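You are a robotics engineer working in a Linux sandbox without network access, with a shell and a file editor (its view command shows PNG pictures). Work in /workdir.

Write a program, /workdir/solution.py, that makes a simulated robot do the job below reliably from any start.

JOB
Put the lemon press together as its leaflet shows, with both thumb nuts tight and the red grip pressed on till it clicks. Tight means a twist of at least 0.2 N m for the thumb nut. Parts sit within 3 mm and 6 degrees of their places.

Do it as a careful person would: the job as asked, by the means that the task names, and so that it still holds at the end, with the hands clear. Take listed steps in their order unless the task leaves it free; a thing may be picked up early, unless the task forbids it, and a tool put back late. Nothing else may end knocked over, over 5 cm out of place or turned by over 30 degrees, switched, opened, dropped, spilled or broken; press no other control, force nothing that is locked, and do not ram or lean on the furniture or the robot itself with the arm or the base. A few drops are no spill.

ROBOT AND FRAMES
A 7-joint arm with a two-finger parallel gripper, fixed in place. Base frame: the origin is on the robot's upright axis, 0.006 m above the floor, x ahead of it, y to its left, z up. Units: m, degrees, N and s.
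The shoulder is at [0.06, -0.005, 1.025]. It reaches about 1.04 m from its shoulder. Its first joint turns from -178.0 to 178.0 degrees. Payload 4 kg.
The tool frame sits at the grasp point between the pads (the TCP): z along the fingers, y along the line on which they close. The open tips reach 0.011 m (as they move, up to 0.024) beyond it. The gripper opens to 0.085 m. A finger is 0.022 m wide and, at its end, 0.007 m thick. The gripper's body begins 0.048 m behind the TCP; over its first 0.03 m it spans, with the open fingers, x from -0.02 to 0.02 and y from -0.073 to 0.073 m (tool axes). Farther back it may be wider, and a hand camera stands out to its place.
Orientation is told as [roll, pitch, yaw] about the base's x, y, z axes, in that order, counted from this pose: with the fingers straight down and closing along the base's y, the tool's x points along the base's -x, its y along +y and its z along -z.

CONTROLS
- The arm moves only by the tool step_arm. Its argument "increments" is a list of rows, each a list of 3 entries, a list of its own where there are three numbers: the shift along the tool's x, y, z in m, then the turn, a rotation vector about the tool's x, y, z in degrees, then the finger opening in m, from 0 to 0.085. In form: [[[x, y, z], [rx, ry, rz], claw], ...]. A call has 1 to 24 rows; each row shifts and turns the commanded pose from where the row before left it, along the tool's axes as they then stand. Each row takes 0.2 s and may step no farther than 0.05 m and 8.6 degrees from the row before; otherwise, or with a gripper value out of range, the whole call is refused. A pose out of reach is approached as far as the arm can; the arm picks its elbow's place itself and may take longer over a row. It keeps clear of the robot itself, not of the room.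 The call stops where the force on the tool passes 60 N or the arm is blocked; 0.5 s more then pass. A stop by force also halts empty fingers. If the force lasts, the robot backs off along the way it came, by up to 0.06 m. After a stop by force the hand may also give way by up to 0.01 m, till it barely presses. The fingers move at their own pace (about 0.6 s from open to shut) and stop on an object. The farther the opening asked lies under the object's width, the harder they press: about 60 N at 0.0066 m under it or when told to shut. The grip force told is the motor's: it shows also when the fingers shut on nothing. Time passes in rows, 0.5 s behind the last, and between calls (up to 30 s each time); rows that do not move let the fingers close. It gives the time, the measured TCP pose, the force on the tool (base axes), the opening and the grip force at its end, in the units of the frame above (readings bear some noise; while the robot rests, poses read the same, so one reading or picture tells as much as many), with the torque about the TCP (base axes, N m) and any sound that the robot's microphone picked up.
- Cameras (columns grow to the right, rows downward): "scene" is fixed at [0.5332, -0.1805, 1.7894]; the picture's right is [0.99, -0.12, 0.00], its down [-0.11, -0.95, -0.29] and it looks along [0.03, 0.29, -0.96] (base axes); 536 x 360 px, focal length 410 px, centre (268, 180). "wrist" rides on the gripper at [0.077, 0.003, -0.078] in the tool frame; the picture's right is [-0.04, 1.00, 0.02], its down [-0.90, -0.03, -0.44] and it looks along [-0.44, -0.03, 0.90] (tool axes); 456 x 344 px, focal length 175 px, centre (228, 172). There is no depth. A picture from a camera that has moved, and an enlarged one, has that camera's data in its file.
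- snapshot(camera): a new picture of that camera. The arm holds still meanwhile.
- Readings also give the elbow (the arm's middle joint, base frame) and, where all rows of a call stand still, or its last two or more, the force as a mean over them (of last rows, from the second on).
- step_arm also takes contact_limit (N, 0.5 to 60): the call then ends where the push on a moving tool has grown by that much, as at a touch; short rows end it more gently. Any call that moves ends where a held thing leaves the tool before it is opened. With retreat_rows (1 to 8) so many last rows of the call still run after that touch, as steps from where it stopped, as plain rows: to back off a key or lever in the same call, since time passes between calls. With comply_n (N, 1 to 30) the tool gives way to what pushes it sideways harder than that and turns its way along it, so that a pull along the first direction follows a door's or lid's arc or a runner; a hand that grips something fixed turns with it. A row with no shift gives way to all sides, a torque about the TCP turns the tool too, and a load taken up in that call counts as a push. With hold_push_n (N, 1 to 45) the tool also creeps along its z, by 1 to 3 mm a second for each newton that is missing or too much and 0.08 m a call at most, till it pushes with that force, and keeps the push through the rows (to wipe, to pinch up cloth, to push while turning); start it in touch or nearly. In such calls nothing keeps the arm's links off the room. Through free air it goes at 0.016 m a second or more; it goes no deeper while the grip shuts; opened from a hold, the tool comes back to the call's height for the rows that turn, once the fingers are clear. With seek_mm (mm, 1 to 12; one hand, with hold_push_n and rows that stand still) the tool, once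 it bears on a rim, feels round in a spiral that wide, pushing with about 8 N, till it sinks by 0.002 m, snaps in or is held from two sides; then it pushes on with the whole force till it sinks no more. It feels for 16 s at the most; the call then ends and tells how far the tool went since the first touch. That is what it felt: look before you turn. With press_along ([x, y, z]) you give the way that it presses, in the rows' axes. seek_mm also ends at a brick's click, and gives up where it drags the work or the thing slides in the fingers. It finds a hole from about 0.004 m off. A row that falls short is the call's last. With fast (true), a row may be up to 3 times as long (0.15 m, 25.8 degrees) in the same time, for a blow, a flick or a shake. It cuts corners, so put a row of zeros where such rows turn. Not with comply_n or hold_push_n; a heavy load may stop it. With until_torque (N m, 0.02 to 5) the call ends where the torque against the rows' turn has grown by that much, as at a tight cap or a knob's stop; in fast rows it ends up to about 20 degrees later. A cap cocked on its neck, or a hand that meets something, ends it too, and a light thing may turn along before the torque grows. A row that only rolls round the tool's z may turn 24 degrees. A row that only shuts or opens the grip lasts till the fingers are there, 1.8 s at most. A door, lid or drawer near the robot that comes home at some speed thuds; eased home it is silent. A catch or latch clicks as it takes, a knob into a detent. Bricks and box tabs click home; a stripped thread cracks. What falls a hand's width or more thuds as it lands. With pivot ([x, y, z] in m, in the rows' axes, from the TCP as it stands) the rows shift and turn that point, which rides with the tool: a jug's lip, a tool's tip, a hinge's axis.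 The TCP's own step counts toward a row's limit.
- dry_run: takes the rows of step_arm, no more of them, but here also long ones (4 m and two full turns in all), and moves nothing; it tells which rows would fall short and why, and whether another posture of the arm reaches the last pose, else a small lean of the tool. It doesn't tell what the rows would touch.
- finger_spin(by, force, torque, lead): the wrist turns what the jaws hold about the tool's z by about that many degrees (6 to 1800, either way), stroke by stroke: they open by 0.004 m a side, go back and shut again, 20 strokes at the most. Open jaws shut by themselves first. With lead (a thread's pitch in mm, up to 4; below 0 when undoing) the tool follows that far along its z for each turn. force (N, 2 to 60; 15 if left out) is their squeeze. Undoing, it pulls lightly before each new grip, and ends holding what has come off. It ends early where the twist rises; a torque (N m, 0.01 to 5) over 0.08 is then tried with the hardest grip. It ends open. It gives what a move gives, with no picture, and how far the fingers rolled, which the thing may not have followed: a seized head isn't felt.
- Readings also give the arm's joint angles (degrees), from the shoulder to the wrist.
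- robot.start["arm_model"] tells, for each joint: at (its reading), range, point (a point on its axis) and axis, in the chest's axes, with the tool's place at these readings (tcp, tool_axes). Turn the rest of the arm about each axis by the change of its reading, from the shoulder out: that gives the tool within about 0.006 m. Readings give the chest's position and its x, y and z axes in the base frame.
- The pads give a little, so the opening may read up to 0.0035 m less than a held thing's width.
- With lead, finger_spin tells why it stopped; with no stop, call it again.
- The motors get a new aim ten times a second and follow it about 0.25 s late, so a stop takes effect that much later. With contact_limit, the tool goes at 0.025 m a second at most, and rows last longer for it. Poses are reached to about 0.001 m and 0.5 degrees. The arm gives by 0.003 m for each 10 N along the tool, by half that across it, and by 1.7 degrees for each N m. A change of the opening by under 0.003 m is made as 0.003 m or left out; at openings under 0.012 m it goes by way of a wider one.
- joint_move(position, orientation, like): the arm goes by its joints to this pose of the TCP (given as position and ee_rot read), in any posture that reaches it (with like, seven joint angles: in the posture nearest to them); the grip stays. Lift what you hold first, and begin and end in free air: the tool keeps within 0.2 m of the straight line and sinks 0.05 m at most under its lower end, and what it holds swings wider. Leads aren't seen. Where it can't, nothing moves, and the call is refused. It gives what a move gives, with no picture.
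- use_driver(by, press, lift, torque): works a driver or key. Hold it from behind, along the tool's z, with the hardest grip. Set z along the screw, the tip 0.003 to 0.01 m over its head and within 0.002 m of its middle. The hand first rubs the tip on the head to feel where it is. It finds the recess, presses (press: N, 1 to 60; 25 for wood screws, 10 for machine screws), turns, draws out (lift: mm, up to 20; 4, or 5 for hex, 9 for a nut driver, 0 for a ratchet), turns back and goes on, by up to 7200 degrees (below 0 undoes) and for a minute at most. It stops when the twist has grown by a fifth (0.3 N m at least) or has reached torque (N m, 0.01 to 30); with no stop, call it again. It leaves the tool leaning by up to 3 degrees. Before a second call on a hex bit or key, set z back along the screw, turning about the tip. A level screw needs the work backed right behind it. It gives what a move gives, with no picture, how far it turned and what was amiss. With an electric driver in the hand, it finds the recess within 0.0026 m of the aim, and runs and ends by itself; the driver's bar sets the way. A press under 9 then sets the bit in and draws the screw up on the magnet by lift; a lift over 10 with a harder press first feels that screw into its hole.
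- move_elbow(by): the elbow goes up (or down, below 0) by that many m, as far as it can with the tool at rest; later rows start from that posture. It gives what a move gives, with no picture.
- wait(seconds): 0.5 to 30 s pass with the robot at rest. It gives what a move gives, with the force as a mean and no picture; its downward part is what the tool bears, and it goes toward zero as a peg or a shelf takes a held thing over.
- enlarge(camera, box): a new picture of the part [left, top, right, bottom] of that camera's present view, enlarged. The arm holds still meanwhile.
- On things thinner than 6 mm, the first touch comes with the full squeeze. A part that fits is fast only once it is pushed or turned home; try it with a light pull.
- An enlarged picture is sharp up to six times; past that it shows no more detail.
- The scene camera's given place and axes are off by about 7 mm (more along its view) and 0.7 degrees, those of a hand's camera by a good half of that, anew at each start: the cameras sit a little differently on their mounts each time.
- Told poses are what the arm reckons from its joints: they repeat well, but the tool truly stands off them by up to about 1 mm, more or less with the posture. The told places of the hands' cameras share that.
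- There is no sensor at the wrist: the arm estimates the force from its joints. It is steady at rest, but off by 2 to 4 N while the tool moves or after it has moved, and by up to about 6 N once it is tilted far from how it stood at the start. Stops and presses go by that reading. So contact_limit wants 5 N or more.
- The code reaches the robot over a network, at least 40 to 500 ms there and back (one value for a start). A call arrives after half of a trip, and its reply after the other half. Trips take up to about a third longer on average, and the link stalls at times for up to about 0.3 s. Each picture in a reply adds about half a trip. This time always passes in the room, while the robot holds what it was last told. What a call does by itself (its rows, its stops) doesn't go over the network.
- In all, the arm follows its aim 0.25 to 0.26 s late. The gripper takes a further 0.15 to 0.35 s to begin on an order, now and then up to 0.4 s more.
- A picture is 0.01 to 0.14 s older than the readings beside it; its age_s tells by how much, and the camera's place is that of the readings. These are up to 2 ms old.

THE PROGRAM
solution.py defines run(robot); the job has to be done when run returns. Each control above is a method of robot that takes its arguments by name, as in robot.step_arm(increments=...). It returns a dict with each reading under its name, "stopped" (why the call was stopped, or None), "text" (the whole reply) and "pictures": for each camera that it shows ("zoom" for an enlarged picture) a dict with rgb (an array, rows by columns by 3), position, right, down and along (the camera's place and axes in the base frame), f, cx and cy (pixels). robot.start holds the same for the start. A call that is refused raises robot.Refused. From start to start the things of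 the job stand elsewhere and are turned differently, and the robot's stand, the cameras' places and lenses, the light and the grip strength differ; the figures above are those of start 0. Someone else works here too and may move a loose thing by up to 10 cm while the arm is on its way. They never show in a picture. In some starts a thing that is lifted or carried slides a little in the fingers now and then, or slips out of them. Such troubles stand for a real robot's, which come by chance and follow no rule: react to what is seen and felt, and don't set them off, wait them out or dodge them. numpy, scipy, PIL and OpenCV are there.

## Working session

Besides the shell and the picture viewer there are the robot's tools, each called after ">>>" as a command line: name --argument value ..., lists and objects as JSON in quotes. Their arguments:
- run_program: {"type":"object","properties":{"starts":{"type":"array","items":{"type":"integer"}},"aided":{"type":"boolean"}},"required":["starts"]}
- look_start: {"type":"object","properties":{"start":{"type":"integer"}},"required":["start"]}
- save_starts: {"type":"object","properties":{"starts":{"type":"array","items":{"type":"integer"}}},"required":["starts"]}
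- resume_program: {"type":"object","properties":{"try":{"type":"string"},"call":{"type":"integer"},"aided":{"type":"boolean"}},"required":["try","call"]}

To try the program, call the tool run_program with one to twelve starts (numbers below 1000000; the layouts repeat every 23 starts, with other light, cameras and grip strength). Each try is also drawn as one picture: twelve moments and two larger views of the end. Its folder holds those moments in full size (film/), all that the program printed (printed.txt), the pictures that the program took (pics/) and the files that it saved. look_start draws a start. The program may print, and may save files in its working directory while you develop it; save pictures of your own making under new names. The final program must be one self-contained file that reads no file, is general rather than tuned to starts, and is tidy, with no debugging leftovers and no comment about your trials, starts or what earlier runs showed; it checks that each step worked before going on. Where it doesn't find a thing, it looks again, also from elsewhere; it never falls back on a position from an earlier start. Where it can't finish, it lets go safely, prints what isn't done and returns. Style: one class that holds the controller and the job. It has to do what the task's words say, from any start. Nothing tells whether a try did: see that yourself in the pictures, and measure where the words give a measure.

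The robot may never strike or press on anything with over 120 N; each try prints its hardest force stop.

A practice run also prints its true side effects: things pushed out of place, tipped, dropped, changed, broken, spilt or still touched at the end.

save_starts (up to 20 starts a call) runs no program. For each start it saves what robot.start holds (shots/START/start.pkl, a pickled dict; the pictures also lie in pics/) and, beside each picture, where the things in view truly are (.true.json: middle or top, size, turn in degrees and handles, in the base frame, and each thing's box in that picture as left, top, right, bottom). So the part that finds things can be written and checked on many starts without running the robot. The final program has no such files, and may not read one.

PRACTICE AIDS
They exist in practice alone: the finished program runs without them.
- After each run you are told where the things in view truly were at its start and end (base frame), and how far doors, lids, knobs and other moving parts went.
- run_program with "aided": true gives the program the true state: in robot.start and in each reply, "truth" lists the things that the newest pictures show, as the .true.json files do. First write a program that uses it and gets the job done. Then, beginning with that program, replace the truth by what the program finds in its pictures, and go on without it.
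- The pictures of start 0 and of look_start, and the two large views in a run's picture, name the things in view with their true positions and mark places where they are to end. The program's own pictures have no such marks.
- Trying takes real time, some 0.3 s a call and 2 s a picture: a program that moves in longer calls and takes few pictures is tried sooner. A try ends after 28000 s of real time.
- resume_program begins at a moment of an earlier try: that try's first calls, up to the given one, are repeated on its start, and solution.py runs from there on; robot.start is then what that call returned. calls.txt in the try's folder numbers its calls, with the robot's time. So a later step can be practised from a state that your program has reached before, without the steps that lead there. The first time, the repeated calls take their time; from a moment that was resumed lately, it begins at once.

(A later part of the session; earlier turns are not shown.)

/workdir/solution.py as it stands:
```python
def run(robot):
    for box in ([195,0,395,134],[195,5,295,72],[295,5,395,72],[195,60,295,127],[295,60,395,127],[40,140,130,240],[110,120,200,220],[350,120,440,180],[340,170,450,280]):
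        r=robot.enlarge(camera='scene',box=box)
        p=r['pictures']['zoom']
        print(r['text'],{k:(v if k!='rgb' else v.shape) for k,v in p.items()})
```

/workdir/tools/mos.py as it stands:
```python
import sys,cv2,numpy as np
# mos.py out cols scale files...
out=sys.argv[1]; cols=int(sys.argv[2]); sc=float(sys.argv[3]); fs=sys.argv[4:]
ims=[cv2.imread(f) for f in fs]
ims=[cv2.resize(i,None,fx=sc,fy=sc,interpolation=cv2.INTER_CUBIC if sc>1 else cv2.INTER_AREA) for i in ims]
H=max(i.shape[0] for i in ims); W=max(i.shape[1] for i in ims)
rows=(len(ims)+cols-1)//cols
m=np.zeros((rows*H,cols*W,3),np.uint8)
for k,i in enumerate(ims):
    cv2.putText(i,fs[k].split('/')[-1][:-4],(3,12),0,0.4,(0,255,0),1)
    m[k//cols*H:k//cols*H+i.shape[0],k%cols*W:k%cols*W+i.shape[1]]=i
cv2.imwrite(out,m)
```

```bash
cd /workdir
python3 - <<'E'
import json,glob,numpy as np,collections
S=collections.defaultdict(list)
for s in sorted(int(p.split('/')[1]) for p in glob.glob('shots/*')):
    T=json.load(open(f'shots/{s}/pics/000_scene.true.json'))['things']
    for t in T: S[t['name']].append((s,t))
for n,L in S.items():
    sz=np.array([t['size'] for s,t in L]); c=np.array([t['centre'] for s,t in L])
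    print(n,len(L),sz.min(0),sz.max(0),'tilt',set(t.get('tilt') for s,t in L),'r',np.hypot(c[:,0]-.06,c[:,1]).min().round(3),np.hypot(c[:,0]-.06,c[:,1]).max().round(3),'foot',min(t['foot_top_z'][0] for s,t in L),max(t['foot_top_z'][0] for s,t in L), set(k for s,t in L for k in t))
for s,t in S['lemon press base']: print(s,s%23,t['centre'],t['size'],t['yaw'],t['foot_top_z'])
for s in (0,23,46):
    print(s,[(t['name'][:8],t['centre']) for t in json.load(open(f'shots/{s}/pics/000_scene.true.json'))['things']])
E
```

```text
lemon press base 32 [0.166 0.096 0.176] [0.177 0.102 0.188] tilt {0} r 0.43 0.614 foot 0.731 0.75 {'foot_top_z', 'yaw', 'centre', 'size', 'box', 'tilt', 'name'}
steel beaker 32 [0.051 0.05  0.048] [0.054 0.053 0.051] tilt {0} r 0.449 0.628 foot 0.743 0.761 {'foot_top_z', 'yaw', 'centre', 'size', 'box', 'tilt', 'name'}
short sleeve 64 [0.018 0.018 0.055] [0.019 0.019 0.059] tilt {0, 90} r 0.236 0.651 foot 0.727 0.761 {'foot_top_z', 'yaw', 'centre', 'size', 'box', 'tilt', 'name'}
ring bridge 32 [0.152 0.07  0.007] [0.161 0.075 0.008] tilt {0} r 0.346 0.497 foot 0.75 0.768 {'foot_top_z', 'yaw', 'centre', 'size', 'box', 'tilt', 'name'}
pip strainer 32 [0.072 0.072 0.022] [0.077 0.077 0.024] tilt {0} r 0.523 0.827 foot 0.743 0.761 {'foot_top_z', 'yaw', 'centre', 'size', 'box', 'tilt', 'name'}
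reamer cone 32 [0.04  0.04  0.035] [0.042 0.042 0.037] tilt {0, 17, 18, 27} r 0.547 0.757 foot 0.735 0.761 {'foot_top_z', 'yaw', 'centre', 'size', 'box', 'tilt', 'name'}
domed plunger 32 [0.062 0.06  0.111] [0.066 0.064 0.118] tilt {0} r 0.618 0.892 foot 0.738 0.761 {'foot_top_z', 'yaw', 'centre', 'size', 'box', 'tilt', 'name'}
long sleeve 64 [0.015 0.015 0.076] [0.016 0.016 0.081] tilt {0} r 0.299 0.543 foot 0.742 0.761 {'foot_top_z', 'yaw', 'centre', 'size', 'box', 'tilt', 'name'}
crossbar 32 [0.148 0.035 0.009] [0.157 0.037 0.01 ] tilt {0, 4} r 0.38 0.556 foot 0.749 0.768 {'foot_top_z', 'yaw', 'centre', 'size', 'box', 'tilt', 'name'}
guide bush 32 [0.026 0.026 0.018] [0.028 0.028 0.02 ] tilt {0} r 0.534 0.854 foot 0.731 0.758 {'foot_top_z', 'yaw', 'centre', 'size', 'box', 'tilt', 'name'}
thumb nut 64 [0.028 0.028 0.015] [0.03  0.03  0.016] tilt {0, 25, 21, 23} r 0.52 0.722 foot 0.733 0.76 {'foot_top_z', 'yaw', 'centre', 'size', 'box', 'tilt', 'name'}
palm grip 32 [0.039 0.039 0.028] [0.041 0.041 0.03 ] tilt {0, 47} r 0.594 0.897 foot 0.724 0.761 {'foot_top_z', 'yaw', 'centre', 'size', 'box', 'tilt', 'name'}
peg board 20 [0.24  0.305 0.026] [0.256 0.325 0.028] tilt {0} r 0.41 0.535 foot 0.731 0.746 {'foot_top_z', 'yaw', 'centre', 'size', 'box', 'tilt', 'name'}
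draining board 9 [0.252 0.305 0.011] [0.281 0.347 0.013] tilt {0} r 0.563 0.682 foot 0.731 0.75 {'foot_top_z', 'yaw', 'centre', 'size', 'box', 'tilt', 'name'}
lemon press leaflet 2 [0.42  0.193 0.265] [0.42  0.193 0.265] tilt {0} r 0.739 0.788 foot 0.746 0.75 {'foot_top_z', 'yaw', 'centre', 'size', 'box', 'tilt', 'name'}
0 0 [0.612, 0.175, 0.827] [0.176, 0.102, 0.187] 93.0 [0.734, 0.92]
1 1 [0.556, 0.307, 0.828] [0.17, 0.098, 0.18] -63.0 [0.738, 0.918]
2 2 [0.586, 0.112, 0.829] [0.173, 0.1, 0.184] -106.0 [0.737, 0.921]
3 3 [0.484, 0.202, 0.824] [0.171, 0.099, 0.181] -112.0 [0.733, 0.914]
4 4 [0.5, 0.227, 0.828] [0.174, 0.101, 0.185] 50.0 [0.735, 0.92]
5 5 [0.46, -0.157, 0.821] [0.17, 0.098, 0.18] -18.0 [0.731, 0.911]
6 6 [0.659, 0.137, 0.833] [0.177, 0.102, 0.188] -170.0 [0.739, 0.927]
7 7 [0.487, -0.158, 0.833] [0.166, 0.096, 0.176] -48.0 [0.745, 0.921]
8 8 [0.546, 0.296, 0.84] [0.175, 0.101, 0.186] 34.0 [0.746, 0.933]
9 9 [0.588, -0.118, 0.821] [0.166, 0.096, 0.176] -87.0 [0.733, 0.909]
10 10 [0.544, -0.207, 0.839] [0.173, 0.1, 0.184] -71.0 [0.747, 0.931]
11 11 [0.528, -0.118, 0.838] [0.168, 0.097, 0.178] -147.0 [0.75, 0.927]
23 0 [0.612, 0.175, 0.827] [0.176, 0.102, 0.187] 93.0 [0.734, 0.92]
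24 1 [0.556, 0.307, 0.828] [0.17, 0.098, 0.18] -63.0 [0.738, 0.918]
25 2 [0.586, 0.112, 0.829] [0.173, 0.1, 0.184] -106.0 [0.737, 0.921]
26 3 [0.484, 0.202, 0.824] [0.171, 0.099, 0.181] -112.0 [0.733, 0.914]
27 4 [0.5, 0.227, 0.828] [0.174, 0.101, 0.185] 50.0 [0.735, 0.92]
28 5 [0.46, -0.157, 0.821] [0.17, 0.098, 0.18] -18.0 [0.731, 0.911]
29 6 [0.659, 0.137, 0.833] [0.177, 0.102, 0.188] -170.0 [0.739, 0.927]
30 7 [0.487, -0.158, 0.833] [0.166, 0.096, 0.176] -48.0 [0.745, 0.921]
31 8 [0.546, 0.296, 0.84] [0.175, 0.101, 0.186] 34.0 [0.746, 0.933]
32 9 [0.588, -0.118, 0.821] [0.166, 0.096, 0.176] -87.0 [0.733, 0.909]
33 10 [0.544, -0.207, 0.839] [0.173, 0.1, 0.184] -71.0 [0.747, 0.931]
34 11 [0.528, -0.118, 0.838] [0.168, 0.097, 0.178] -147.0 [0.75, 0.927]
46 0 [0.612, 0.175, 0.827] [0.176, 0.102, 0.187] 93.0 [0.734, 0.92]
47 1 [0.556, 0.307, 0.828] [0.17, 0.098, 0.18] -63.0 [0.738, 0.918]
48 2 [0.586, 0.112, 0.829] [0.173, 0.1, 0.184] -106.0 [0.737, 0.921]
49 3 [0.484, 0.202, 0.824] [0.171, 0.099, 0.181] -112.0 [0.733, 0.914]
50 4 [0.5, 0.227, 0.828] [0.174, 0.101, 0.185] 50.0 [0.735, 0.92]
51 5 [0.46, -0.157, 0.821] [0.17, 0.098, 0.18] -18.0 [0.731, 0.911]
52 6 [0.659, 0.137, 0.833] [0.177, 0.102, 0.188] -170.0 [0.739, 0.927]
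53 7 [0.487, -0.158, 0.833] [0.166, 0.096, 0.176] -48.0 [0.745, 0.921]
0 [('lemon pr', [0.612, 0.175, 0.827]), ('steel be', [0.684, -0.071, 0.77]), ('short sl', [0.206, 0.314, 0.763]), ('short sl', [0.499, 0.335, 0.763]), ('ring bri', [0.277, 0.37, 0.757]), ('pip stra', [0.764, -0.189, 0.757]), ('reamer c', [0.764, -0.03, 0.763]), ('domed pl', [0.857, 0.009, 0.803]), ('long sle', [0.397, 0.311, 0.785]), ('long sle', [0.466, 0.361, 0.785]), ('crossbar', [0.253, 0.448, 0.758]), ('guide bu', [0.909, 0.091, 0.743]), ('thumb nu', [0.486, 0.555, 0.742]), ('thumb nu', [0.489, 0.426, 0.753]), ('palm gri', [0.842, -0.163, 0.759])]
23 [('lemon pr', [0.612, 0.175, 0.827]), ('steel be', [0.684, -0.071, 0.77]), ('short sl', [0.206, 0.314, 0.763]), ('short sl', [0.499, 0.335, 0.763]), ('ring bri', [0.277, 0.37, 0.757]), ('pip stra', [0.764, -0.189, 0.757]), ('reamer c', [0.764, -0.03, 0.763]), ('domed pl', [0.857, 0.008, 0.803]), ('long sle', [0.397, 0.311, 0.785]), ('long sle', [0.466, 0.361, 0.785]), ('crossbar', [0.253, 0.448, 0.758]), ('guide bu', [0.909, 0.091, 0.743]), ('thumb nu', [0.486, 0.555, 0.742]), ('thumb nu', [0.489, 0.425, 0.753]), ('palm gri', [0.842, -0.163, 0.759]), ('peg boar', [0.354, 0.405, 0.747])]
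46 [('lemon pr', [0.612, 0.175, 0.827]), ('steel be', [0.684, -0.071, 0.77]), ('short sl', [0.206, 0.314, 0.763]), ('short sl', [0.499, 0.335, 0.763]), ('ring bri', [0.277, 0.37, 0.757]), ('pip stra', [0.764, -0.189, 0.757]), ('reamer c', [0.764, -0.03, 0.763]), ('domed pl', [0.857, 0.009, 0.803]), ('long sle', [0.397, 0.311, 0.785]), ('long sle', [0.466, 0.361, 0.785]), ('crossbar', [0.253, 0.448, 0.758]), ('guide bu', [0.909, 0.091, 0.743]), ('thumb nu', [0.486, 0.555, 0.742]), ('thumb nu', [0.489, 0.426, 0.753]), ('palm gri', [0.842, -0.163, 0.759]), ('peg boar', [0.354, 0.405, 0.747])]
```

```bash
cd /workdir; python3 - <<'E'
import json,glob,numpy as np,collections,pickle
for s in sorted(int(p.split('/')[1]) for p in glob.glob('shots/*')):
    T=json.load(open(f'shots/{s}/pics/000_scene.true.json'))['things']
    for t in T:
        if t['tilt']: print(s,s%23,t)
for s in (0,23,46,1,24,47,2,25,48):
    d=pickle.load(open(f'shots/{s}/start.pkl','rb'));p=d['pictures']
    print(s,d['position'],d['joint angles'],p['scene']['position'],p['scene']['along'],p['scene']['f'],p['wrist']['f'],(p['wrist']['position']-d['position']).round(4),p['wrist']['along'])
for s in range(3,12):
    d=pickle.load(open(f'shots/{s}/start.pkl','rb'));p=d['pictures']
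    print(s,d['joint angles'],p['scene']['along'],p['wrist']['f'],(p['wrist']['position']-d['position']).round(4),p['wrist']['along'],d['chest position'])
E
```

```text
1 1 {'name': 'crossbar', 'centre': [0.112, 0.449, 0.759], 'size': [0.151, 0.036, 0.009], 'yaw': -120.0, 'tilt': 4, 'foot_top_z': [0.749, 0.769], 'box': [143, 104, 172, 150]}
1 1 {'name': 'thumb nut', 'centre': [0.415, 0.503, 0.748], 'size': [0.028, 0.028, 0.015], 'yaw': 68.0, 'tilt': 21, 'foot_top_z': [0.734, 0.761], 'box': [256, 90, 266, 100]}
2 2 {'name': 'palm grip', 'centre': [0.938, -0.162, 0.754], 'size': [0.04, 0.04, 0.029], 'yaw': 64.0, 'tilt': 47, 'foot_top_z': [0.724, 0.783], 'box': [360, 303, 378, 321]}
4 4 {'name': 'reamer cone', 'centre': [0.778, -0.055, 0.761], 'size': [0.042, 0.042, 0.036], 'yaw': -47.0, 'tilt': 27, 'foot_top_z': [0.735, 0.787], 'box': [419, 199, 440, 218]}
5 5 {'name': 'short sleeve', 'centre': [0.383, 0.011, 0.739], 'size': [0.018, 0.018, 0.057], 'yaw': 5.0, 'tilt': 90, 'foot_top_z': [0.727, 0.751]}
24 1 {'name': 'crossbar', 'centre': [0.112, 0.449, 0.759], 'size': [0.151, 0.036, 0.009], 'yaw': -120.0, 'tilt': 4, 'foot_top_z': [0.749, 0.769], 'box': [159, 128, 187, 166]}
24 1 {'name': 'thumb nut', 'centre': [0.413, 0.502, 0.748], 'size': [0.028, 0.028, 0.015], 'yaw': 63.0, 'tilt': 23, 'foot_top_z': [0.734, 0.762], 'box': [260, 124, 269, 132]}
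24 1 {'name': 'palm grip', 'centre': [0.719, -0.135, 0.755], 'size': [0.04, 0.04, 0.028], 'yaw': -63.0, 'tilt': 47, 'foot_top_z': [0.726, 0.783], 'box': [379, 313, 394, 328]}
25 2 {'name': 'palm grip', 'centre': [0.921, -0.144, 0.754], 'size': [0.04, 0.04, 0.029], 'yaw': 58.0, 'tilt': 47, 'foot_top_z': [0.724, 0.783], 'box': [321, 308, 344, 332]}
27 4 {'name': 'reamer cone', 'centre': [0.786, -0.063, 0.759], 'size': [0.042, 0.042, 0.036], 'yaw': -47.0, 'tilt': 17, 'foot_top_z': [0.735, 0.782], 'box': [385, 239, 403, 255]}
28 5 {'name': 'short sleeve', 'centre': [0.379, 0.006, 0.739], 'size': [0.018, 0.018, 0.057], 'yaw': 2.0, 'tilt': 90, 'foot_top_z': [0.727, 0.751], 'box': [200, 192, 225, 208]}
47 1 {'name': 'crossbar', 'centre': [0.112, 0.449, 0.759], 'size': [0.151, 0.036, 0.009], 'yaw': -120.0, 'tilt': 4, 'foot_top_z': [0.749, 0.769], 'box': [162, 130, 190, 163]}
47 1 {'name': 'thumb nut', 'centre': [0.415, 0.5, 0.748], 'size': [0.028, 0.028, 0.015], 'yaw': 68.0, 'tilt': 25, 'foot_top_z': [0.733, 0.762], 'box': [261, 124, 269, 132]}
48 2 {'name': 'palm grip', 'centre': [0.944, -0.154, 0.754], 'size': [0.04, 0.04, 0.029], 'yaw': 56.0, 'tilt': 47, 'foot_top_z': [0.724, 0.783], 'box': [428, 103, 444, 120]}
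50 4 {'name': 'reamer cone', 'centre': [0.785, -0.062, 0.759], 'size': [0.042, 0.042, 0.036], 'yaw': -45.0, 'tilt': 18, 'foot_top_z': [0.735, 0.783], 'box': [404, 228, 424, 244]}
51 5 {'name': 'short sleeve', 'centre': [0.387, 0.002, 0.739], 'size': [0.018, 0.018, 0.057], 'yaw': 5.0, 'tilt': 90, 'foot_top_z': [0.727, 0.751], 'box': [242, 211, 263, 230]}
0 [0.4486, -0.0968, 1.0868] [-0.3, 12.2, 17.7, 85.5, -3.7, 82.9, -161.7] [ 0.5332 -0.1805  1.7894] [ 0.0334  0.2874 -0.9572] 410.3 175.0 [-0.0766  0.0019  0.0782] [ 0.4373 -0.0294 -0.8988]
23 [0.337, 0.2544, 0.9897] [34.8, 13.2, -9.3, 102.6, 2.3, 64.5, 135.1] [ 0.6311 -0.2926  2.1214] [-0.0381  0.2962 -0.9544] 494.5 153.0 [-0.077  -0.0034  0.0803] [ 0.4435 -0.0146 -0.8961]
46 [0.4871, 0.1936, 0.9904] [-0.1, 29.4, -38.5, 84.8, 18.7, 72.3, 139.5] [-0.2174  0.3766  1.3724] [ 0.765  -0.1864 -0.6165] 385.6 169.1 [-0.0828  0.0016  0.0782] [ 0.4078 -0.0227 -0.9128]
1 [0.2064, 0.4493, 0.9945] [69.6, 24.7, -3.2, 84.5, 1.3, 70.7, 107.0] [ 0.357  -0.0114  1.8257] [ 0.0363  0.2488 -0.9679] 395.4 172.9 [-0.0799 -0.004   0.0802] [ 0.4118  0.0595 -0.9093]
24 [0.4582, 0.0433, 1.0272] [-37.5, 25.7, -64.2, 92.6, 23.7, 76.7, 150.1] [ 0.3939 -0.2422  2.1249] [ 0.0212  0.368  -0.9296] 461.4 179.2 [-0.0753  0.0038  0.0802] [ 0.3755 -0.0159 -0.9267]
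47 [0.2313, 0.4137, 1.0601] [67.1, 19.2, -0.3, 80.5, 0.1, 80.4, 112.6] [0.4054 0.0032 1.829 ] [ 0.0081  0.2706 -0.9627] 336.7 183.1 [-0.08   -0.0039  0.0802] [ 0.3862  0.0667 -0.92  ]
2 [0.4325, 0.1556, 1.0868] [-20.0, 23.1, -63.6, 83.1, 20.6, 86.3, 137.1] [ 0.8524 -0.7421  1.872 ] [-0.1706  0.6237 -0.7628] 494.5 175.8 [-0.0821  0.0018  0.0793] [ 0.4747 -0.0484 -0.8789]
25 [0.3091, 0.416, 1.0] [58.3, 26.0, -0.8, 81.3, 0.2, 72.6, 120.9] [ 1.0495 -0.5488  1.3877] [-0.4479  0.6621 -0.6008] 381.0 179.7 [-0.0818 -0.0046  0.0831] [ 0.4014  0.0584 -0.9141]
48 [0.4404, -0.132, 1.0697] [-0.7, 13.0, 24.0, 88.1, -5.3, 80.0, -155.0] [0.3835 0.024  1.8606] [ 0.2202  0.1047 -0.9698] 494.5 173.2 [-0.076   0.0025  0.0784] [ 0.36   -0.01   -0.9329]
3 [-25.5, 24.6, -63.1, 90.0, 22.2, 79.1, 140.5] [ 0.319   0.0619 -0.9457] 162.2 [-0.0764 -0.0038  0.0794] [ 0.3772  0.0049 -0.9261] [0.0001, 0.0001, 1.0248]
4 [-32.7, 25.6, -64.1, 92.1, 23.5, 77.2, 145.5] [ 0.1978  0.2222 -0.9547] 155.9 [-0.0823 -0.0034  0.0801] [ 0.3644 -0.0582 -0.9294] [-0.0001, 0.0001, 1.025]
5 [-30.6, 25.1, -64.3, 90.5, 22.9, 79.0, 144.0] [ 0.2987  0.0987 -0.9492] 177.7 [-0.08   -0.0029  0.0792] [ 0.4634 -0.0075 -0.8861] [0.0001, -0.0, 1.0246]
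6 [-43.2, 45.3, -86.5, 91.4, 45.2, 86.5, 134.8] [ 0.2965  0.0497 -0.9537] 173.8 [-0.0808 -0.0018  0.0798] [ 0.4204  0.0279 -0.9069] [-0.0002, -0.0001, 1.0246]
7 [-45.6, 23.8, -82.1, 88.9, 23.6, 87.8, 143.2] [ 0.1818  0.1859 -0.9656] 190.1 [-0.077  -0.0042  0.084 ] [ 0.4412 -0.0374 -0.8966] [0.0, -0.0, 1.025]
8 [12.6, 28.7, -26.4, 78.4, 12.7, 75.8, 140.7] [ 0.1077  0.0364 -0.9935] 169.2 [-0.0808 -0.0002  0.0794] [ 0.356  -0.0481 -0.9332] [-0.0001, 0.0, 1.0247]
9 [2.7, 12.2, 18.8, 86.4, -4.0, 82.0, -163.6] [ 0.1814  0.194  -0.9641] 174.8 [-0.0846  0.0003  0.082 ] [ 0.3813 -0.0474 -0.9233] [-0.0001, -0.0, 1.0248]
10 [-25.8, 16.4, 17.0, 95.5, -5.1, 68.9, -136.0] [ 0.2094  0.0017 -0.9778] 155.5 [-0.0801  0.0009  0.0843] [ 0.3988 -0.0451 -0.916 ] [0.0002, -0.0001, 1.0248]
11 [-51.9, 14.2, 2.3, 81.7, -0.6, 84.1, -125.8] [ 0.1378  0.1585 -0.9777] 154.9 [-0.0829  0.004   0.0767] [ 0.3875 -0.0134 -0.9218] [0.0001, -0.0, 1.0248]
```

View /workdir/runs/002_start4/film.png

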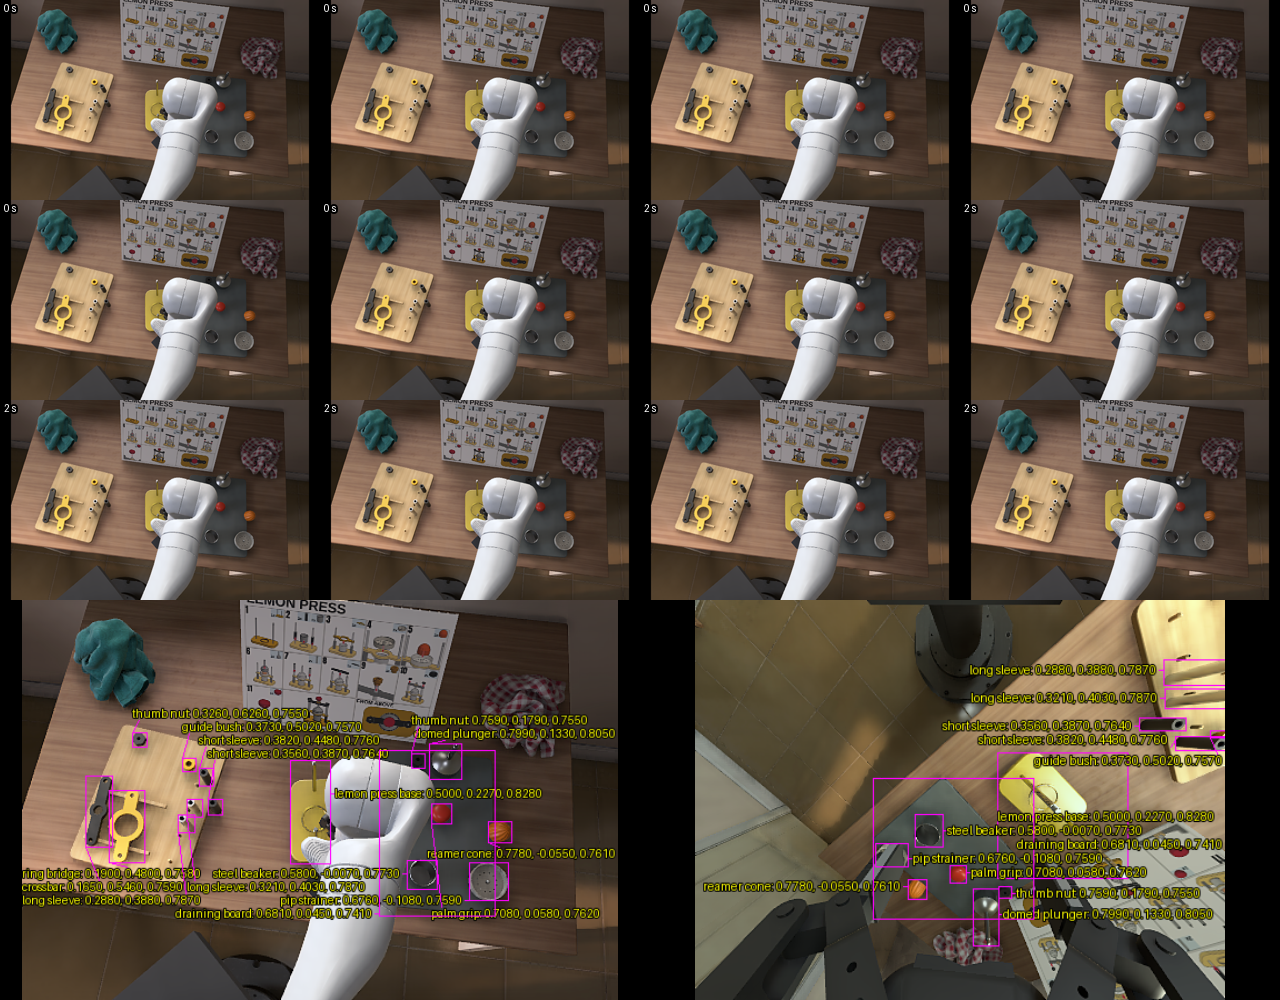

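```bash
cd /workdir
cat > lib0.py <<'E'
import numpy as np, pickle, time
from scipy.spatial.transform import Rotation as Rot
DOWN=np.diag([-1.,1,-1])
def ori(rpy): return Rot.from_euler('xyz',rpy,degrees=True).as_matrix()@DOWN
def rpy(R): return Rot.from_matrix(R@DOWN).as_euler('xyz',degrees=True)
def tool(az,pitch=0):
    "camera side points to azimuth az; pitch>0 brings the camera over the tcp"
    return Rot.from_euler('z',az+180,degrees=True).as_matrix()@DOWN@Rot.from_euler('y',pitch,degrees=True).as_matrix()
class A:
    def __init__(s,robot):
        s.robot=robot; s.log=[]; s.take(robot.start); s.p,s.R=s.mp.copy(),s.mR.copy(); s.claw=.085
    def take(s,r):
        if 'position' in r:
            s.r=r; s.mp=np.array(r['position']); s.mR=ori(r['ee_rot'])
        if 'truth' in r: s.truth=r['truth']
        return r
    def go(s,p,R=None,step=.04,claw=None,hold=0,**k):
        R=s.R if R is None else R; p=np.array(p,float)
        if claw is not None: s.claw=claw
        rv=Rot.from_matrix(s.R.T@R).as_rotvec(degrees=True)
        n=max(1,int(np.ceil(max(np.linalg.norm(p-s.p)/step,np.linalg.norm(rv)/8))))
        rows=[];Rc=s.R.copy();d=(p-s.p)/n
        for i in range(n):
            rows.append([(Rc.T@d).tolist(),(rv/n).tolist(),s.claw]); Rc=Rc@Rot.from_rotvec(rv/n,degrees=True).as_matrix()
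        rows+=[[[0,0,0],[0,0,0],s.claw]]*hold
        for i in range(0,len(rows),24):
            r=s.take(s.robot.step_arm(increments=rows[i:i+24],**k))
            if r['stopped']: break
        s.p,s.R=p,R
        e=(s.mp-p)*1e3; er=Rot.from_matrix(s.mR@R.T).as_rotvec(degrees=True)
        print('go',p.round(4),'err',e.round(1),er.round(2),'F',r['contact_force'],'j',r['joint angles'],r['stopped'] or '')
        if r['stopped']: s.p,s.R=s.mp.copy(),s.mR.copy()
        return r
    def jm(s,p,R,like=None):
        k={'like':like} if like else {}
        r=s.take(s.robot.joint_move(position=list(map(float,p)),orientation=rpy(R).tolist(),**k))
        s.p,s.R=np.array(p,float),R
        print('jm err',((s.mp-s.p)*1e3).round(1),r['joint angles'],r['stopped'],r['time'])
        return r
    def snap(s,tag,cam='wrist'):
        r=s.take(s.robot.snapshot(camera=cam)); v=r['pictures'][cam]; s.last=v
        s.log.append(dict(v,tag=tag,tp=s.mp,tR=s.mR,j=s.r['joint angles'],truth=r.get('truth'))); return r
    def zoom(s,tag,X,z,cam='wrist'):
        v=s.robot.start['pictures'][cam]
        C=np.array([v['right'],v['down'],v['along']]);c=np.array(v['position'])
        if cam=='wrist':
            R0=ori(s.robot.start['ee_rot']);p0=np.array(s.robot.start['position'])
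            C=C@R0@s.mR.T; c=s.mp+s.mR@R0.T@(c-p0)
        q=C@(np.array(X)-c); u=v['f']*q[:2]/q[2]+[v['cx'],v['cy']]
        h=np.array([v['cx'],v['cy']])/z; u=np.clip(u,h,2*h*z-h)
        r=s.take(s.robot.enlarge(camera=cam,box=[*map(float,u-h),*map(float,u+h)])); v=r['pictures']['zoom']
        s.log.append(dict(v,tag=tag,tp=s.mp,tR=s.mR,j=s.r['joint angles'],truth=r.get('truth'))); return r
    def save(s): pickle.dump(s.log,open('log.pkl','wb'))
E
cat lib0.py > solution.py; cat >> solution.py <<'E'
def run(robot):
    a=A(robot); T=robot.start['truth']; print(str(T)[:600])
    T=T['things'] if isinstance(T,dict) and 'things' in T else T
    th={}
    for t in T: th.setdefault(t['name'],[]).append(t)
    b=np.array(th['lemon press base'][0]['centre']); az=np.degrees(np.arctan2(b[1],b[0]-.06))
    t0=time.time()
    r=a.go(a.p+[0,0,.03]); print(r['text'],list(r),time.time()-t0)
    r=a.go(a.p); r=a.go(a.p)
    r=a.jm([b[0],b[1],1.05],tool(az),like=[az,20,0,85,0,75,0]); print(r['text'])
    for i in range(3): a.go(a.p+[.0003,0,0])
    for d,pt in ((0,0),(60,0),(120,0),(60,25),(0,25),(-60,25),(-120,0),(-60,0),(0,-15)):
        a.go([b[0],b[1],1.03],tool(az+d,pt))
        t0=time.time(); r=a.snap('cal'); print(r['text'],list(r),time.time()-t0)
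        a.zoom('calz',b,2.2)
        a.zoom('hand',a.mp+[0,0,.07],4,'scene')
    for n in ('lemon press base','short sleeve','long sleeve','ring bridge','crossbar','thumb nut','guide bush','domed plunger','reamer cone','steel beaker','palm grip','pip strainer'):
        t=th[n][-1]; c=np.array(t['centre']); az=np.degrees(np.arctan2(c[1],c[0]-.06))
        top=t['foot_top_z'][1]; zz=max(top+.03,.88 if n in('guide bush','reamer cone') else .85)
        for k,d in enumerate((-100,100)):
            R=tool(az+d); off=-R[:,0]*(-.06 if k else 0.0)
            if k==0:
                a.go([a.p[0],a.p[1],1.03],tool(np.degrees(np.arctan2(a.p[1],a.p[0]-.06))))
                a.go([c[0],c[1],1.03],R)
            else:
                a.go([c[0],c[1],1.03]); a.go(a.p,tool(az)); a.go(a.p+off,R)
            a.go([a.p[0],a.p[1],zz])
            cam=a.mp+a.mR@[.077,0,-.078]; dist=np.linalg.norm(cam-c)
            a.zoom(n,c,float(np.clip(dist*344/175/(1.35*max(t['size'])+.012),1,6)))
            if n=='lemon press base':
                y=np.radians(t['yaw'])
                for sg in (1,-1): a.zoom('rodtip',[c[0]+sg*.066*np.cos(y),c[1]+sg*.066*np.sin(y),top-.01],6)
            if n=='domed plunger': a.zoom('stemtip',[c[0],c[1],top-.01],6)
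    a.save()
E
```

```text
(no output)
```

>>> run_program --starts '[0]' --aided true

```text
start 0: the program ran to its end; ended at 237 s after 157 calls; force stops 0; side effects: none; picture: runs/004_start0/film.png
truly, at the start (base frame, m): lemon press base middle [0.612, 0.175, 0.827], turned 93.0 degrees; steel beaker middle [0.684, -0.071, 0.77], turned -67.0 degrees; short sleeve middle [0.206, 0.314, 0.763], turned 92.0 degrees; short sleeve middle [0.499, 0.335, 0.763], turned 41.0 degrees; ring bridge middle [0.277, 0.37, 0.757], turned 26.0 degrees; pip strainer middle [0.764, -0.189, 0.757], turned 22.0 degrees; reamer cone middle [0.764, -0.03, 0.763], turned 10.0 degrees; domed plunger middle [0.857, 0.009, 0.803], turned -60.0 degrees; long sleeve middle [0.397, 0.311, 0.785], turned 164.0 degrees; long sleeve middle [0.466, 0.361, 0.785], turned -30.0 degrees; crossbar middle [0.253, 0.448, 0.758], turned -145.0 degrees; guide bush middle [0.909, 0.091, 0.743], turned 138.0 degrees; thumb nut middle [0.486, 0.555, 0.742], turned -22.0 degrees; thumb nut middle [0.489, 0.426, 0.753], turned 97.0 degrees; palm grip middle [0.842, -0.163, 0.759], turned -77.0 degrees
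truly, at the end (base frame, m): lemon press base middle [0.625, 0.165, 0.827], turned 90.0 degrees; steel beaker middle [0.684, -0.071, 0.77], turned -67.0 degrees; short sleeve middle [0.206, 0.314, 0.763], turned 92.0 degrees; short sleeve middle [0.499, 0.335, 0.763], turned 41.0 degrees; ring bridge middle [0.277, 0.37, 0.757], turned 26.0 degrees; pip strainer middle [0.764, -0.189, 0.757], turned 22.0 degrees; reamer cone middle [0.764, -0.03, 0.763], turned 10.0 degrees; domed plunger middle [0.857, 0.009, 0.803], turned -60.0 degrees; long sleeve middle [0.397, 0.311, 0.785], turned 164.0 degrees; long sleeve middle [0.466, 0.361, 0.785], turned -30.0 degrees; crossbar middle [0.253, 0.448, 0.758], turned -145.0 degrees; guide bush middle [0.909, 0.091, 0.743], turned 138.0 degrees; thumb nut middle [0.486, 0.555, 0.742], turned -22.0 degrees; thumb nut middle [0.489, 0.426, 0.753], turned 97.0 degrees; palm grip middle [0.842, -0.163, 0.759], turned -77.0 degrees; draining board middle [0.781, -0.068, 0.739], turned -58.0 degrees
r [ 30.6 215.4  -2.4] [   1.31    0.74 -166.3 ] F [0.5, -0.2, -0.9] j [11.9, 65.6, -74.5, 2.4, 73.1, 112.9, 172.7] 
go [ 0.6803 -0.0111  1.03  ] err [ 34.  149.5  -2.7] [ -0.94  -1.3  101.29] F [-0.1, -1.8, -0.4] j [8.3, 67.3, -110.0, 11.3, 105.2, 114.7, 174.8] 
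go [ 0.6803 -0.0111  0.85  ] err [ 37.9 151.3  -2.4] [ -1.    -1.39 101.28] F [1.0, -0.4, -0.4] j [-5.9, 82.3, -98.6, 44.5, 91.3, 100.2, 155.9] 
go [ 0.6803 -0.0111  1.03  ] err [ 33.6 150.4  -2.5] [ -0.86  -1.37 101.12] F [0.4, -3.3, -0.4] j [7.9, 65.9, -92.8, 10.7, 88.0, 112.8, 80.4] 
go [ 0.842 -0.163  1.03 ] err [-124.1  310.3   -3.5] [ 1.9600e+00  1.4000e-01 -1.5262e+02] F [0.7, -0.5, -0.1] j [13.0, 66.0, -90.5, 1.1, 89.8, 112.6, 81.3] 
go [ 0.842 -0.163  0.85 ] err [-119.   311.9   -2.8] [ 1.9600e+00  1.4000e-01 -1.5262e+02] F [0.9, -2.1, 0.5] j [-4.4, 80.6, -93.3, 41.6, 86.7, 97.9, 57.9] 
go [ 0.842 -0.163  1.03 ] err [-124.   310.8   -3.4] [   2.11    0.26 -152.52] F [0.7, -1.7, -0.4] j [13.0, 65.9, -89.0, 1.1, 88.3, 112.5, 81.4] 
go [ 0.842 -0.163  1.03 ] err [-125.4  310.4   -4.6] [ 2.6100e+00  8.0000e-02 -1.5301e+02] F [0.5, -0.9, 0.0] j [9.4, 67.1, -106.9, 10.2, 102.7, 113.6, 175.2] 
go [ 0.8439 -0.103   1.03  ] err [-127.3  250.4   -4.9] [ -1.3   -1.64 106.96] F [0.5, -0.9, 0.0] j [9.4, 67.1, -106.8, 10.1, 102.6, 113.6, 175.2] 
go [ 0.8439 -0.103   0.85  ] err [-121.5  252.2   -3.1] [ -1.46  -1.66 106.96] F [-0.1, -0.8, 0.1] j [-4.4, 83.3, -101.7, 43.2, 94.8, 101.2, 156.4] 
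go [ 0.8439 -0.103   1.03  ] err [-128.   250.5   -4.6] [ -1.19  -2.08 107.07] F [1.3, -2.2, -0.7] j [8.1, 66.6, -98.3, 11.9, 92.9, 112.6, 78.5] 
go [ 0.764 -0.189  1.03 ] err [-41.2 332.3  -4.4] [   2.85    0.26 -152.86] F [1.3, -0.5, 0.0] j [12.6, 66.1, -95.4, 1.1, 94.7, 111.9, 78.1] 
go [ 0.764 -0.189  0.85 ] err [-34.3 334.6  -4.4] [ 2.9300e+00 -4.0000e-02 -1.5296e+02] F [0.5, -1.4, 0.1] j [-4.2, 82.4, -98.5, 41.0, 92.3, 99.4, 54.9] 
go [ 0.764 -0.189  1.03 ] err [-41.3 332.2  -5. ] [   2.86    0.26 -153.06] F [0.0, -2.1, -0.8] j [11.7, 66.2, -93.2, 3.2, 91.7, 111.9, 76.8] 
go [ 0.764 -0.189  1.03 ] err [-41.6 332.2  -4.8] [ 3.0200e+00 -8.0000e-02 -1.5305e+02] F [1.4, -1.8, -0.3] j [10.8, 66.3, -96.8, 5.5, 94.6, 112.0, 175.3] 
go [ 0.7693 -0.1292  1.03  ] err [-47.8 270.5  -5.6] [ -2.12  -2.36 110.4 ] F [0.6, -1.2, 0.0] j [7.8, 67.3, -105.8, 12.1, 100.9, 112.8, 174.8] 
go [ 0.7693 -0.1292  0.85  ] err [-40.  272.9  -6.2] [ -2.21  -2.28 110.4 ] F [0.4, -2.7, 0.4] j [-4.6, 84.2, -103.8, 42.9, 97.5, 101.1, 157.5]
```

```bash
cd /workdir; head -c 7000 runs/003_start0/printed.txt; ls runs/003_start0
```

```text
head: cannot open 'runs/003_start0/printed.txt' for reading: No such file or directory
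ls: cannot access 'runs/003_start0': No such file or directory
```

```bash
cd /workdir; head -c 6500 runs/004_start0/printed.txt | cut -c1-420; ls runs/004_start0; grep -n "^go" runs/004_start0/printed.txt | sed -n 16,70p | cut -c1-90 | awk 'NR%3==0'
```

```text
[{'name': 'lemon press base', 'centre': [0.612, 0.175, 0.827], 'size': [0.176, 0.102, 0.187], 'yaw': 93.0, 'tilt': 0, 'foot_top_z': [0.734, 0.92]}, {'name': 'steel beaker', 'centre': [0.684, -0.071, 0.77], 'size': [0.054, 0.052, 0.051], 'yaw': -67.0, 'tilt': 0, 'foot_top_z': [0.745, 0.796]}, {'name': 'short sleeve', 'centre': [0.206, 0.314, 0.763], 'size': [0.019, 0.019, 0.059], 'yaw': 92.0, 'tilt': 0, 'foot_top_z': 
go [ 0.4486 -0.0968  1.1168] err [-0.3  0.1  0.1] [ 0.  -0.1 -0. ] F [0.5, -1.0, 0.4] j [-0.3, 11.7, 17.9, 80.5, -3.6, 88.3, -161.8] 
time: 1.2
position: [0.4483, -0.0967, 1.1169]
ee_rot: [0.0, 0.0, 0.2]
contact_force: [0.5, -1.0, 0.4]
torque: [0.0, -0.07, -0.21]
opening: 0.085
grasp_force: 0.1
joint angles: [-0.3, 11.7, 17.9, 80.5, -3.6, 88.3, -161.8]
elbow: [0.1481, -0.006, 1.436]
joints allow a turn about the tool's z of: [10.0, -350.0]
chest position: [-0.0001, 0.0001, 1.0247]
chest axes: [[1.0, 0.0, 0.0], [0.0, 1.0, 0.0], [0.0, 0.0, 1.0]] ['stopped', 'text', 'time', 'position', 'ee_rot', 'contact_force', 'torque', 'opening', 'grasp_force', 'joint angles', 'elbow', "joints allow a turn about the tool's z of", 'chest position', 'chest axes', 'truth', 'pictures'] 0.8017685413360596
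go [ 0.4486 -0.0968  1.1168] err [-0.2  0.1  0. ] [0. 0. 0.] F [0.5, -0.9, 0.4] j [-0.3, 11.8, 17.9, 80.5, -3.6, 88.3, -161.8] 
go [ 0.4486 -0.0968  1.1168] err [-0.3  0.1  0. ] [0. 0. 0.] F [0.4, -0.9, 0.5] j [-0.3, 11.8, 17.9, 80.5, -3.6, 88.3, -161.8] 
jm err [-0.2  0.2  0. ] [25.9, 39.4, 20.0, 50.1, -12.3, 92.3, 6.8] None 12.0
time: 12.0
position: [0.6118, 0.1752, 1.05]
ee_rot: [0.2, -0.1, -162.5]
contact_force: [-0.7, -3.3, 0.5]
torque: [0.3, -0.33, -0.18]
opening: 0.085
grasp_force: 0.0
joint angles: [25.9, 39.4, 20.0, 50.1, -12.3, 92.3, 6.8]
elbow: [0.3039, 0.1119, 1.3491]
chest position: [-0.0001, 0.0001, 1.0247]
chest axes: [[1.0, 0.0, 0.0], [0.0, 1.0, 0.0], [0.0, 0.0, 1.0]]
go [0.6123 0.175  1.05  ] err [ 0.5 -0.2  0. ] [-0.22  0.04 -0.19] F [-0.2, -3.1, 0.8] j [25.8, 39.5, 20.0, 49.8, -12.4, 92.4, 6.9] 
go [0.6126 0.175  1.05  ] err [ 0.2 -0.2 -0.1] [-0.22  0.04 -0.19] F [-0.2, -3.1, 0.8] j [25.8, 39.5, 20.0, 49.8, -12.4, 92.4, 6.9] 
go [0.6129 0.175  1.05  ] err [-0.1 -0.2  0. ] [-0.22  0.04 -0.19] F [-0.3, -3.1, 0.8] j [25.8, 39.5, 20.0, 49.8, -12.4, 92.4, 6.9] 
go [0.612 0.175 1.03 ] err [-0.4 -0.4  0.9] [-0.22  0.04 -0.09] F [0.6, -2.7, 1.5] j [26.1, 39.4, 19.8, 53.6, -12.2, 88.8, 7.2] 
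taken ['stopped', 'text', 'taken', 'truth', 'pictures'] 0.5342378616333008
go [0.612 0.175 1.03 ] err [0.  0.3 0.3] [-0.06 -0.29  0.11] F [1.3, -1.8, 0.1] j [20.1, 38.8, 5.8, 53.6, -3.5, 87.6, 62.3] 
taken ['stopped', 'text', 'taken', 'truth', 'pictures'] 0.6057565212249756
go [0.612 0.175 1.03 ] err [ 0.2 -0.4 -0.3] [ 0.08 -0.21  0.01] F [1.5, -0.8, 1.1] j [14.7, 39.1, -6.3, 53.4, 3.9, 87.5, 117.8] 
taken ['stopped', 'text', 'taken', 'truth', 'pictures'] 0.4214498996734619
go [0.612 0.175 1.03 ] err [-0.1 -0.2  0.7] [ 0.02  0.09 -0.15] F [0.1, -2.9, -0.3] j [4.0, 31.6, -1.8, 71.6, -24.2, 70.4, 79.0] 
taken ['stopped', 'text', 'taken', 'truth', 'pictures'] 0.47022461891174316
go [0.612 0.175 1.03 ] err [-0.4  0.3  0.3] [-0.03  0.1  -0.09] F [0.3, -2.8, 0.4] j [30.5, 21.5, 18.6, 88.9, -11.1, 46.1, 8.8] 
taken ['stopped', 'text', 'taken', 'truth', 'pictures'] 0.3536505699157715
go [0.612 0.175 1.03 ] err [-0.2  0.2 -0.1] [-0.14 -0.15 -0.19] F [0.7, -1.0, 0.0] j [54.1, 35.7, 44.5, 73.1, -2.5, 66.7, -60.2] 
taken ['stopped', 'text', 'taken', 'truth', 'pictures'] 0.39253878593444824
go [0.612 0.175 1.03 ] err [-0.3  0.7  0.4] [ 0.12  0.08 -0.09] F [-0.3, -0.6, 1.2] j [36.2, 42.9, 45.7, 54.2, -29.3, 92.5, -103.2] 
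taken ['stopped', 'text', 'taken', 'truth', 'pictures'] 0.3544294834136963
go [0.612 0.175 1.03 ] err [-0.3 -0.3  0.6] [ 0.07 -0.07 -0.09] F [-0.8, -1.5, 1.0] j [31.9, 40.7, 33.9, 54.4, -21.4, 90.0, -47.4] 
taken ['stopped', 'text', 'taken', 'truth', 'pictures'] 0.4198739528656006
go [0.612 0.175 1.03 ] err [-1.2 -1.  -1.4] [ 0.27 -0.23 -0.14] F [0.5, -0.7, -0.3] j [17.4, 56.1, 0.7, 21.2, -0.7, 117.3, 0.3] 
taken ['stopped', 'text', 'taken', 'truth', 'pictures'] 0.4120197296142578
go [0.612 0.175 1.03 ] err [ 0.3  0.  -0.9] [ 0.19  0.06 -0.09] F [-0.3, -0.7, 1.0] j [17.3, 39.1, 0.0, 53.2, -0.2, 87.7, 0.2] 
go [0.612 0.175 1.03 ] err [ 0.2  0.  -0.1] [-0.07 -0.21 -0.09] F [1.3, -1.4, -0.4] j [26.7, 39.4, 21.1, 54.0, -13.1, 88.4, -92.3] 
go [0.612 0.175 0.95 ] err [ 0.1  0.  -0. ] [ 0.03 -0.2   0.21] F [-0.7, -1.2, -0.7] j [27.4, 41.4, 20.3, 65.1, -13.7, 75.5, -90.7] 
go [0.612 0.175 1.03 ] err [-0.1 -0.2  0.7] [ 0.03 -0.2   0.11] F [-0.2, -1.1, -0.1] j [26.5, 39.3, 20.8, 54.0, -13.1, 88.5, -92.1] 
go [0.612 0.175 1.03 ] err [ 0.  -0.4 -0.6] [0.03 0.22 0.01] F [0.9, -1.4, 0.1] j [17.0, 39.3, -0.8, 52.9, 0.4, 88.1, 0.0] 
go [0.5842 0.2282 1.03  ] err [-0.2  0.3 -0.1] [-0.22 -0.    0.11] F [1.1, 0.0, 0.5] j [13.7, 39.7, -22.6, 54.7, 14.4, 87.9, 85.8] 
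go [0.5842 0.2282 0.95  ] err [ 0.3 -0.1 -0.2] [-0.22 -0.    0.01] F [-1.0, -0.8, 0.6] j [12.7, 42.0, -22.1, 65.6, 15.3, 75.2, 84.0] 
go [0.5842 0.2282 1.03  ] err [-0.4  0.7  0.7] [ 0.34 -0.29 -0.32] F [0.4, -1.0, -1.5] j [22.7, 37.5, -1.3, 55.9, 0.6, 86.2, -0.7] 
go [0.499 0.335 1.03 ] err [-0.1  0.5  0.8] [-0.22 -0.   -0.15] F [1.0, -2.2, -0.3] j [45.6, 34.9, 16.5, 61.2, -9.1, 85.1, -94.0] 
go [0.499 0.335 0.85 ] err [0.1 0.3 0.5] [-0.22 -0.    0.05] F [-0.6, -2.1, 0.4] j [45.4, 43.6, 14.5, 79.9, -11.5, 58.0, -91.2] 
go [0.499 0.335 1.03 ] err [0.6 0.1 0.3] [-0.22 -0.    0.05] F [0.7, -1.1, 0.2] j [45.3, 35.0, 16.2, 61.1, -9.1, 85.1, -93.7] 
go [0.499 0.335 1.03 ] err [0.4 0.  0.7] [ 0.    0.   -0.05] F [1.0, -1.1, 1.6] j [34.1, 35.0, -6.3, 60.6, 3.7, 84.5, -2.3] 
go [0.4549 0.3757 1.03  ] err [ 0.4 -0.4  0.1] [ 0.08 -0.21 -0.15] F [0.8, -1.0, -0.1] j [29.1, 36.4, -29.3, 62.5, 17.1, 84.8, 82.3] 
go [0.4549 0.3757 0.85  ] err [-0.2  0.3  0.9] [ 0.08 -0.21 -0.25] F [0.9, -0.2, 0.7] j [29.0, 45.4, -26.3, 80.9, 21.8, 58.4, 77.2] 
go [0.4549 0.3757 1.03  ] err [0.6 0.3 1.2] [ 0.36  0.06 -0.17] F [0.1, -1.9, 0.8] j [40.2, 33.7, -6.0, 62.8, 3.1, 83.4, -2.1] 
go [0.466 0.361 1.03 ] err [-0.2  0.4  0.7] [ 0.34  0.21 -0.14] F [0.9, -1.9, 1.5] j [50.8, 33.6, 18.2, 63.9, -10.4, 84.0, -92.8] 
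go [0.466 0.361 0.855] err [ 0.5 -0.1  0.4] [ 0.14 -0.03 -0.04] F [0.8, -1.0, 0.4] 
calls.txt
film
film.png
log.pkl
pics
printed.txt
solution.py
52:go [0.612 0.175 0.95 ] err [ 0.1  0.  -0. ] [ 0.03 -0.2   0.21] F [-0.7, -1.2, -0.7] j 
55:go [0.5842 0.2282 1.03  ] err [-0.2  0.3 -0.1] [-0.22 -0.    0.11] F [1.1, 0.0, 0.5] j 
58:go [0.499 0.335 1.03 ] err [-0.1  0.5  0.8] [-0.22 -0.   -0.15] F [1.0, -2.2, -0.3] j [
61:go [0.499 0.335 1.03 ] err [0.4 0.  0.7] [ 0.    0.   -0.05] F [1.0, -1.1, 1.6] j [34.1
64:go [0.4549 0.3757 1.03  ] err [0.6 0.3 1.2] [ 0.36  0.06 -0.17] F [0.1, -1.9, 0.8] j [4
67:go [0.466 0.361 1.03 ] err [ 0.2 -0.3  1.7] [ 0.1  -0.17 -0.04] F [0.6, -0.4, 0.7] j [5
70:go [0.419  0.3982 0.855 ] err [-0.1  0.5  1.1] [-0.06 -0.08 -0.24] F [0.8, -1.6, 1.0] j
73:go [0.277 0.37  0.85 ] err [-0.5  0.1  0.7] [-0.06 -0.08 -0.11] F [0.4, -2.1, 0.4] j [6
76:go [0.2208 0.3909 1.03  ] err [-0.2  0.2  0.5] [ 0.15 -0.16 -0.01] F [0.7, -0.8, 0.5] j
79:go [0.253 0.448 1.03 ] err [-0.5  0.6  1.4] [ 0.06  0.08 -0.39] F [0.2, -1.3, 0.9] j [7
82:go [0.253 0.448 1.03 ] err [0.4 0.4 1.3] [ 0.    0.   -0.19] F [0.4, -1.0, 0.0] j [63.2
85:go [0.1946 0.4618 1.03  ] err [-0.1 -0.1  0.6] [ 0.22  0.04 -0.55] F [0.3, -2.4, -0.8] 
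88:go [0.489 0.426 1.03 ] err [ 0.7 -2.5  1.2] [ 0.   0.  -0.4] F [1.1, -1.9, -0.1] j [54.
91:go [0.44   0.4606 0.85  ] err [-0.5 -1.1  1.5] [ 0.08 -0.06 -0.5 ] F [1.7, -1.2, 0.9] j
94:go [0.909 0.091 0.88 ] err [-246.3  190.2    0.7] [ 6.000e-02 -9.000e-02  7.498e+01] F 
97:go [0.8923 0.1486 1.03  ] err [-289.7  130.4    0.3] [-6.000e-02 -9.000e-02  7.488e+01]
100:go [0.857 0.009 1.03 ] err [-1.738e+02  2.243e+02  1.000e-01] [-7.0000e-02 -2.5000e-01
103:go [0.857 0.009 1.03 ] err [-174.3  224.9    0.5] [ 1.1000e-01 -4.9000e-01  1.1405e+02
```

```bash
cd /workdir
cat > tools/lg.py <<'E'
import sys,cv2,numpy as np,pickle
# lg.py run out cols scale idx|tag ...
L=pickle.load(open(sys.argv[1]+'/log.pkl','rb')); out=sys.argv[2]; cols=int(sys.argv[3]); sc=float(sys.argv[4])
idx=[]
for a in sys.argv[5:]:
    if a.isdigit(): idx.append(int(a))
    elif ':' in a: idx+=range(*map(int,a.split(':')))
    else: idx+=[i for i,v in enumerate(L) if v['tag'].startswith(a)]
ims=[cv2.resize(L[i]['rgb'][:,:,::-1],None,fx=sc,fy=sc,interpolation=cv2.INTER_CUBIC if sc>1 else cv2.INTER_AREA) for i in idx]
H=max(i.shape[0] for i in ims); W=max(i.shape[1] for i in ims)
m=np.zeros(((len(ims)+cols-1)//cols*H,cols*W,3),np.uint8)
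for k,i in enumerate(ims):
    cv2.putText(i,f"{idx[k]} {L[idx[k]]['tag']}",(3,12),0,0.4,(0,255,0),1)
    m[k//cols*H:k//cols*H+i.shape[0],k%cols*W:k%cols*W+i.shape[1]]=i
cv2.imwrite(out,m)
E
python3 -c "
import pickle
print([(i,v['tag']) for i,v in enumerate(pickle.load(open('runs/004_start0/log.pkl','rb')))][26:])"
python3 tools/lg.py runs/004_start0 pics/m.png 4 1 27:43; python3 tools/lg.py runs/004_start0 pics/m2.png 4 0.85 hand 0 1 12
```

```text
[(26, 'hand'), (27, 'lemon press base'), (28, 'rodtip'), (29, 'rodtip'), (30, 'lemon press base'), (31, 'rodtip'), (32, 'rodtip'), (33, 'short sleeve'), (34, 'short sleeve'), (35, 'long sleeve'), (36, 'long sleeve'), (37, 'ring bridge'), (38, 'ring bridge'), (39, 'crossbar'), (40, 'crossbar'), (41, 'thumb nut'), (42, 'thumb nut'), (43, 'guide bush'), (44, 'guide bush'), (45, 'domed plunger'), (46, 'stemtip'), (47, 'domed plunger'), (48, 'stemtip'), (49, 'reamer cone'), (50, 'reamer cone'), (51, 'steel beaker'), (52, 'steel beaker'), (53, 'palm grip'), (54, 'palm grip'), (55, 'pip strainer'), (56, 'pip strainer')]
```

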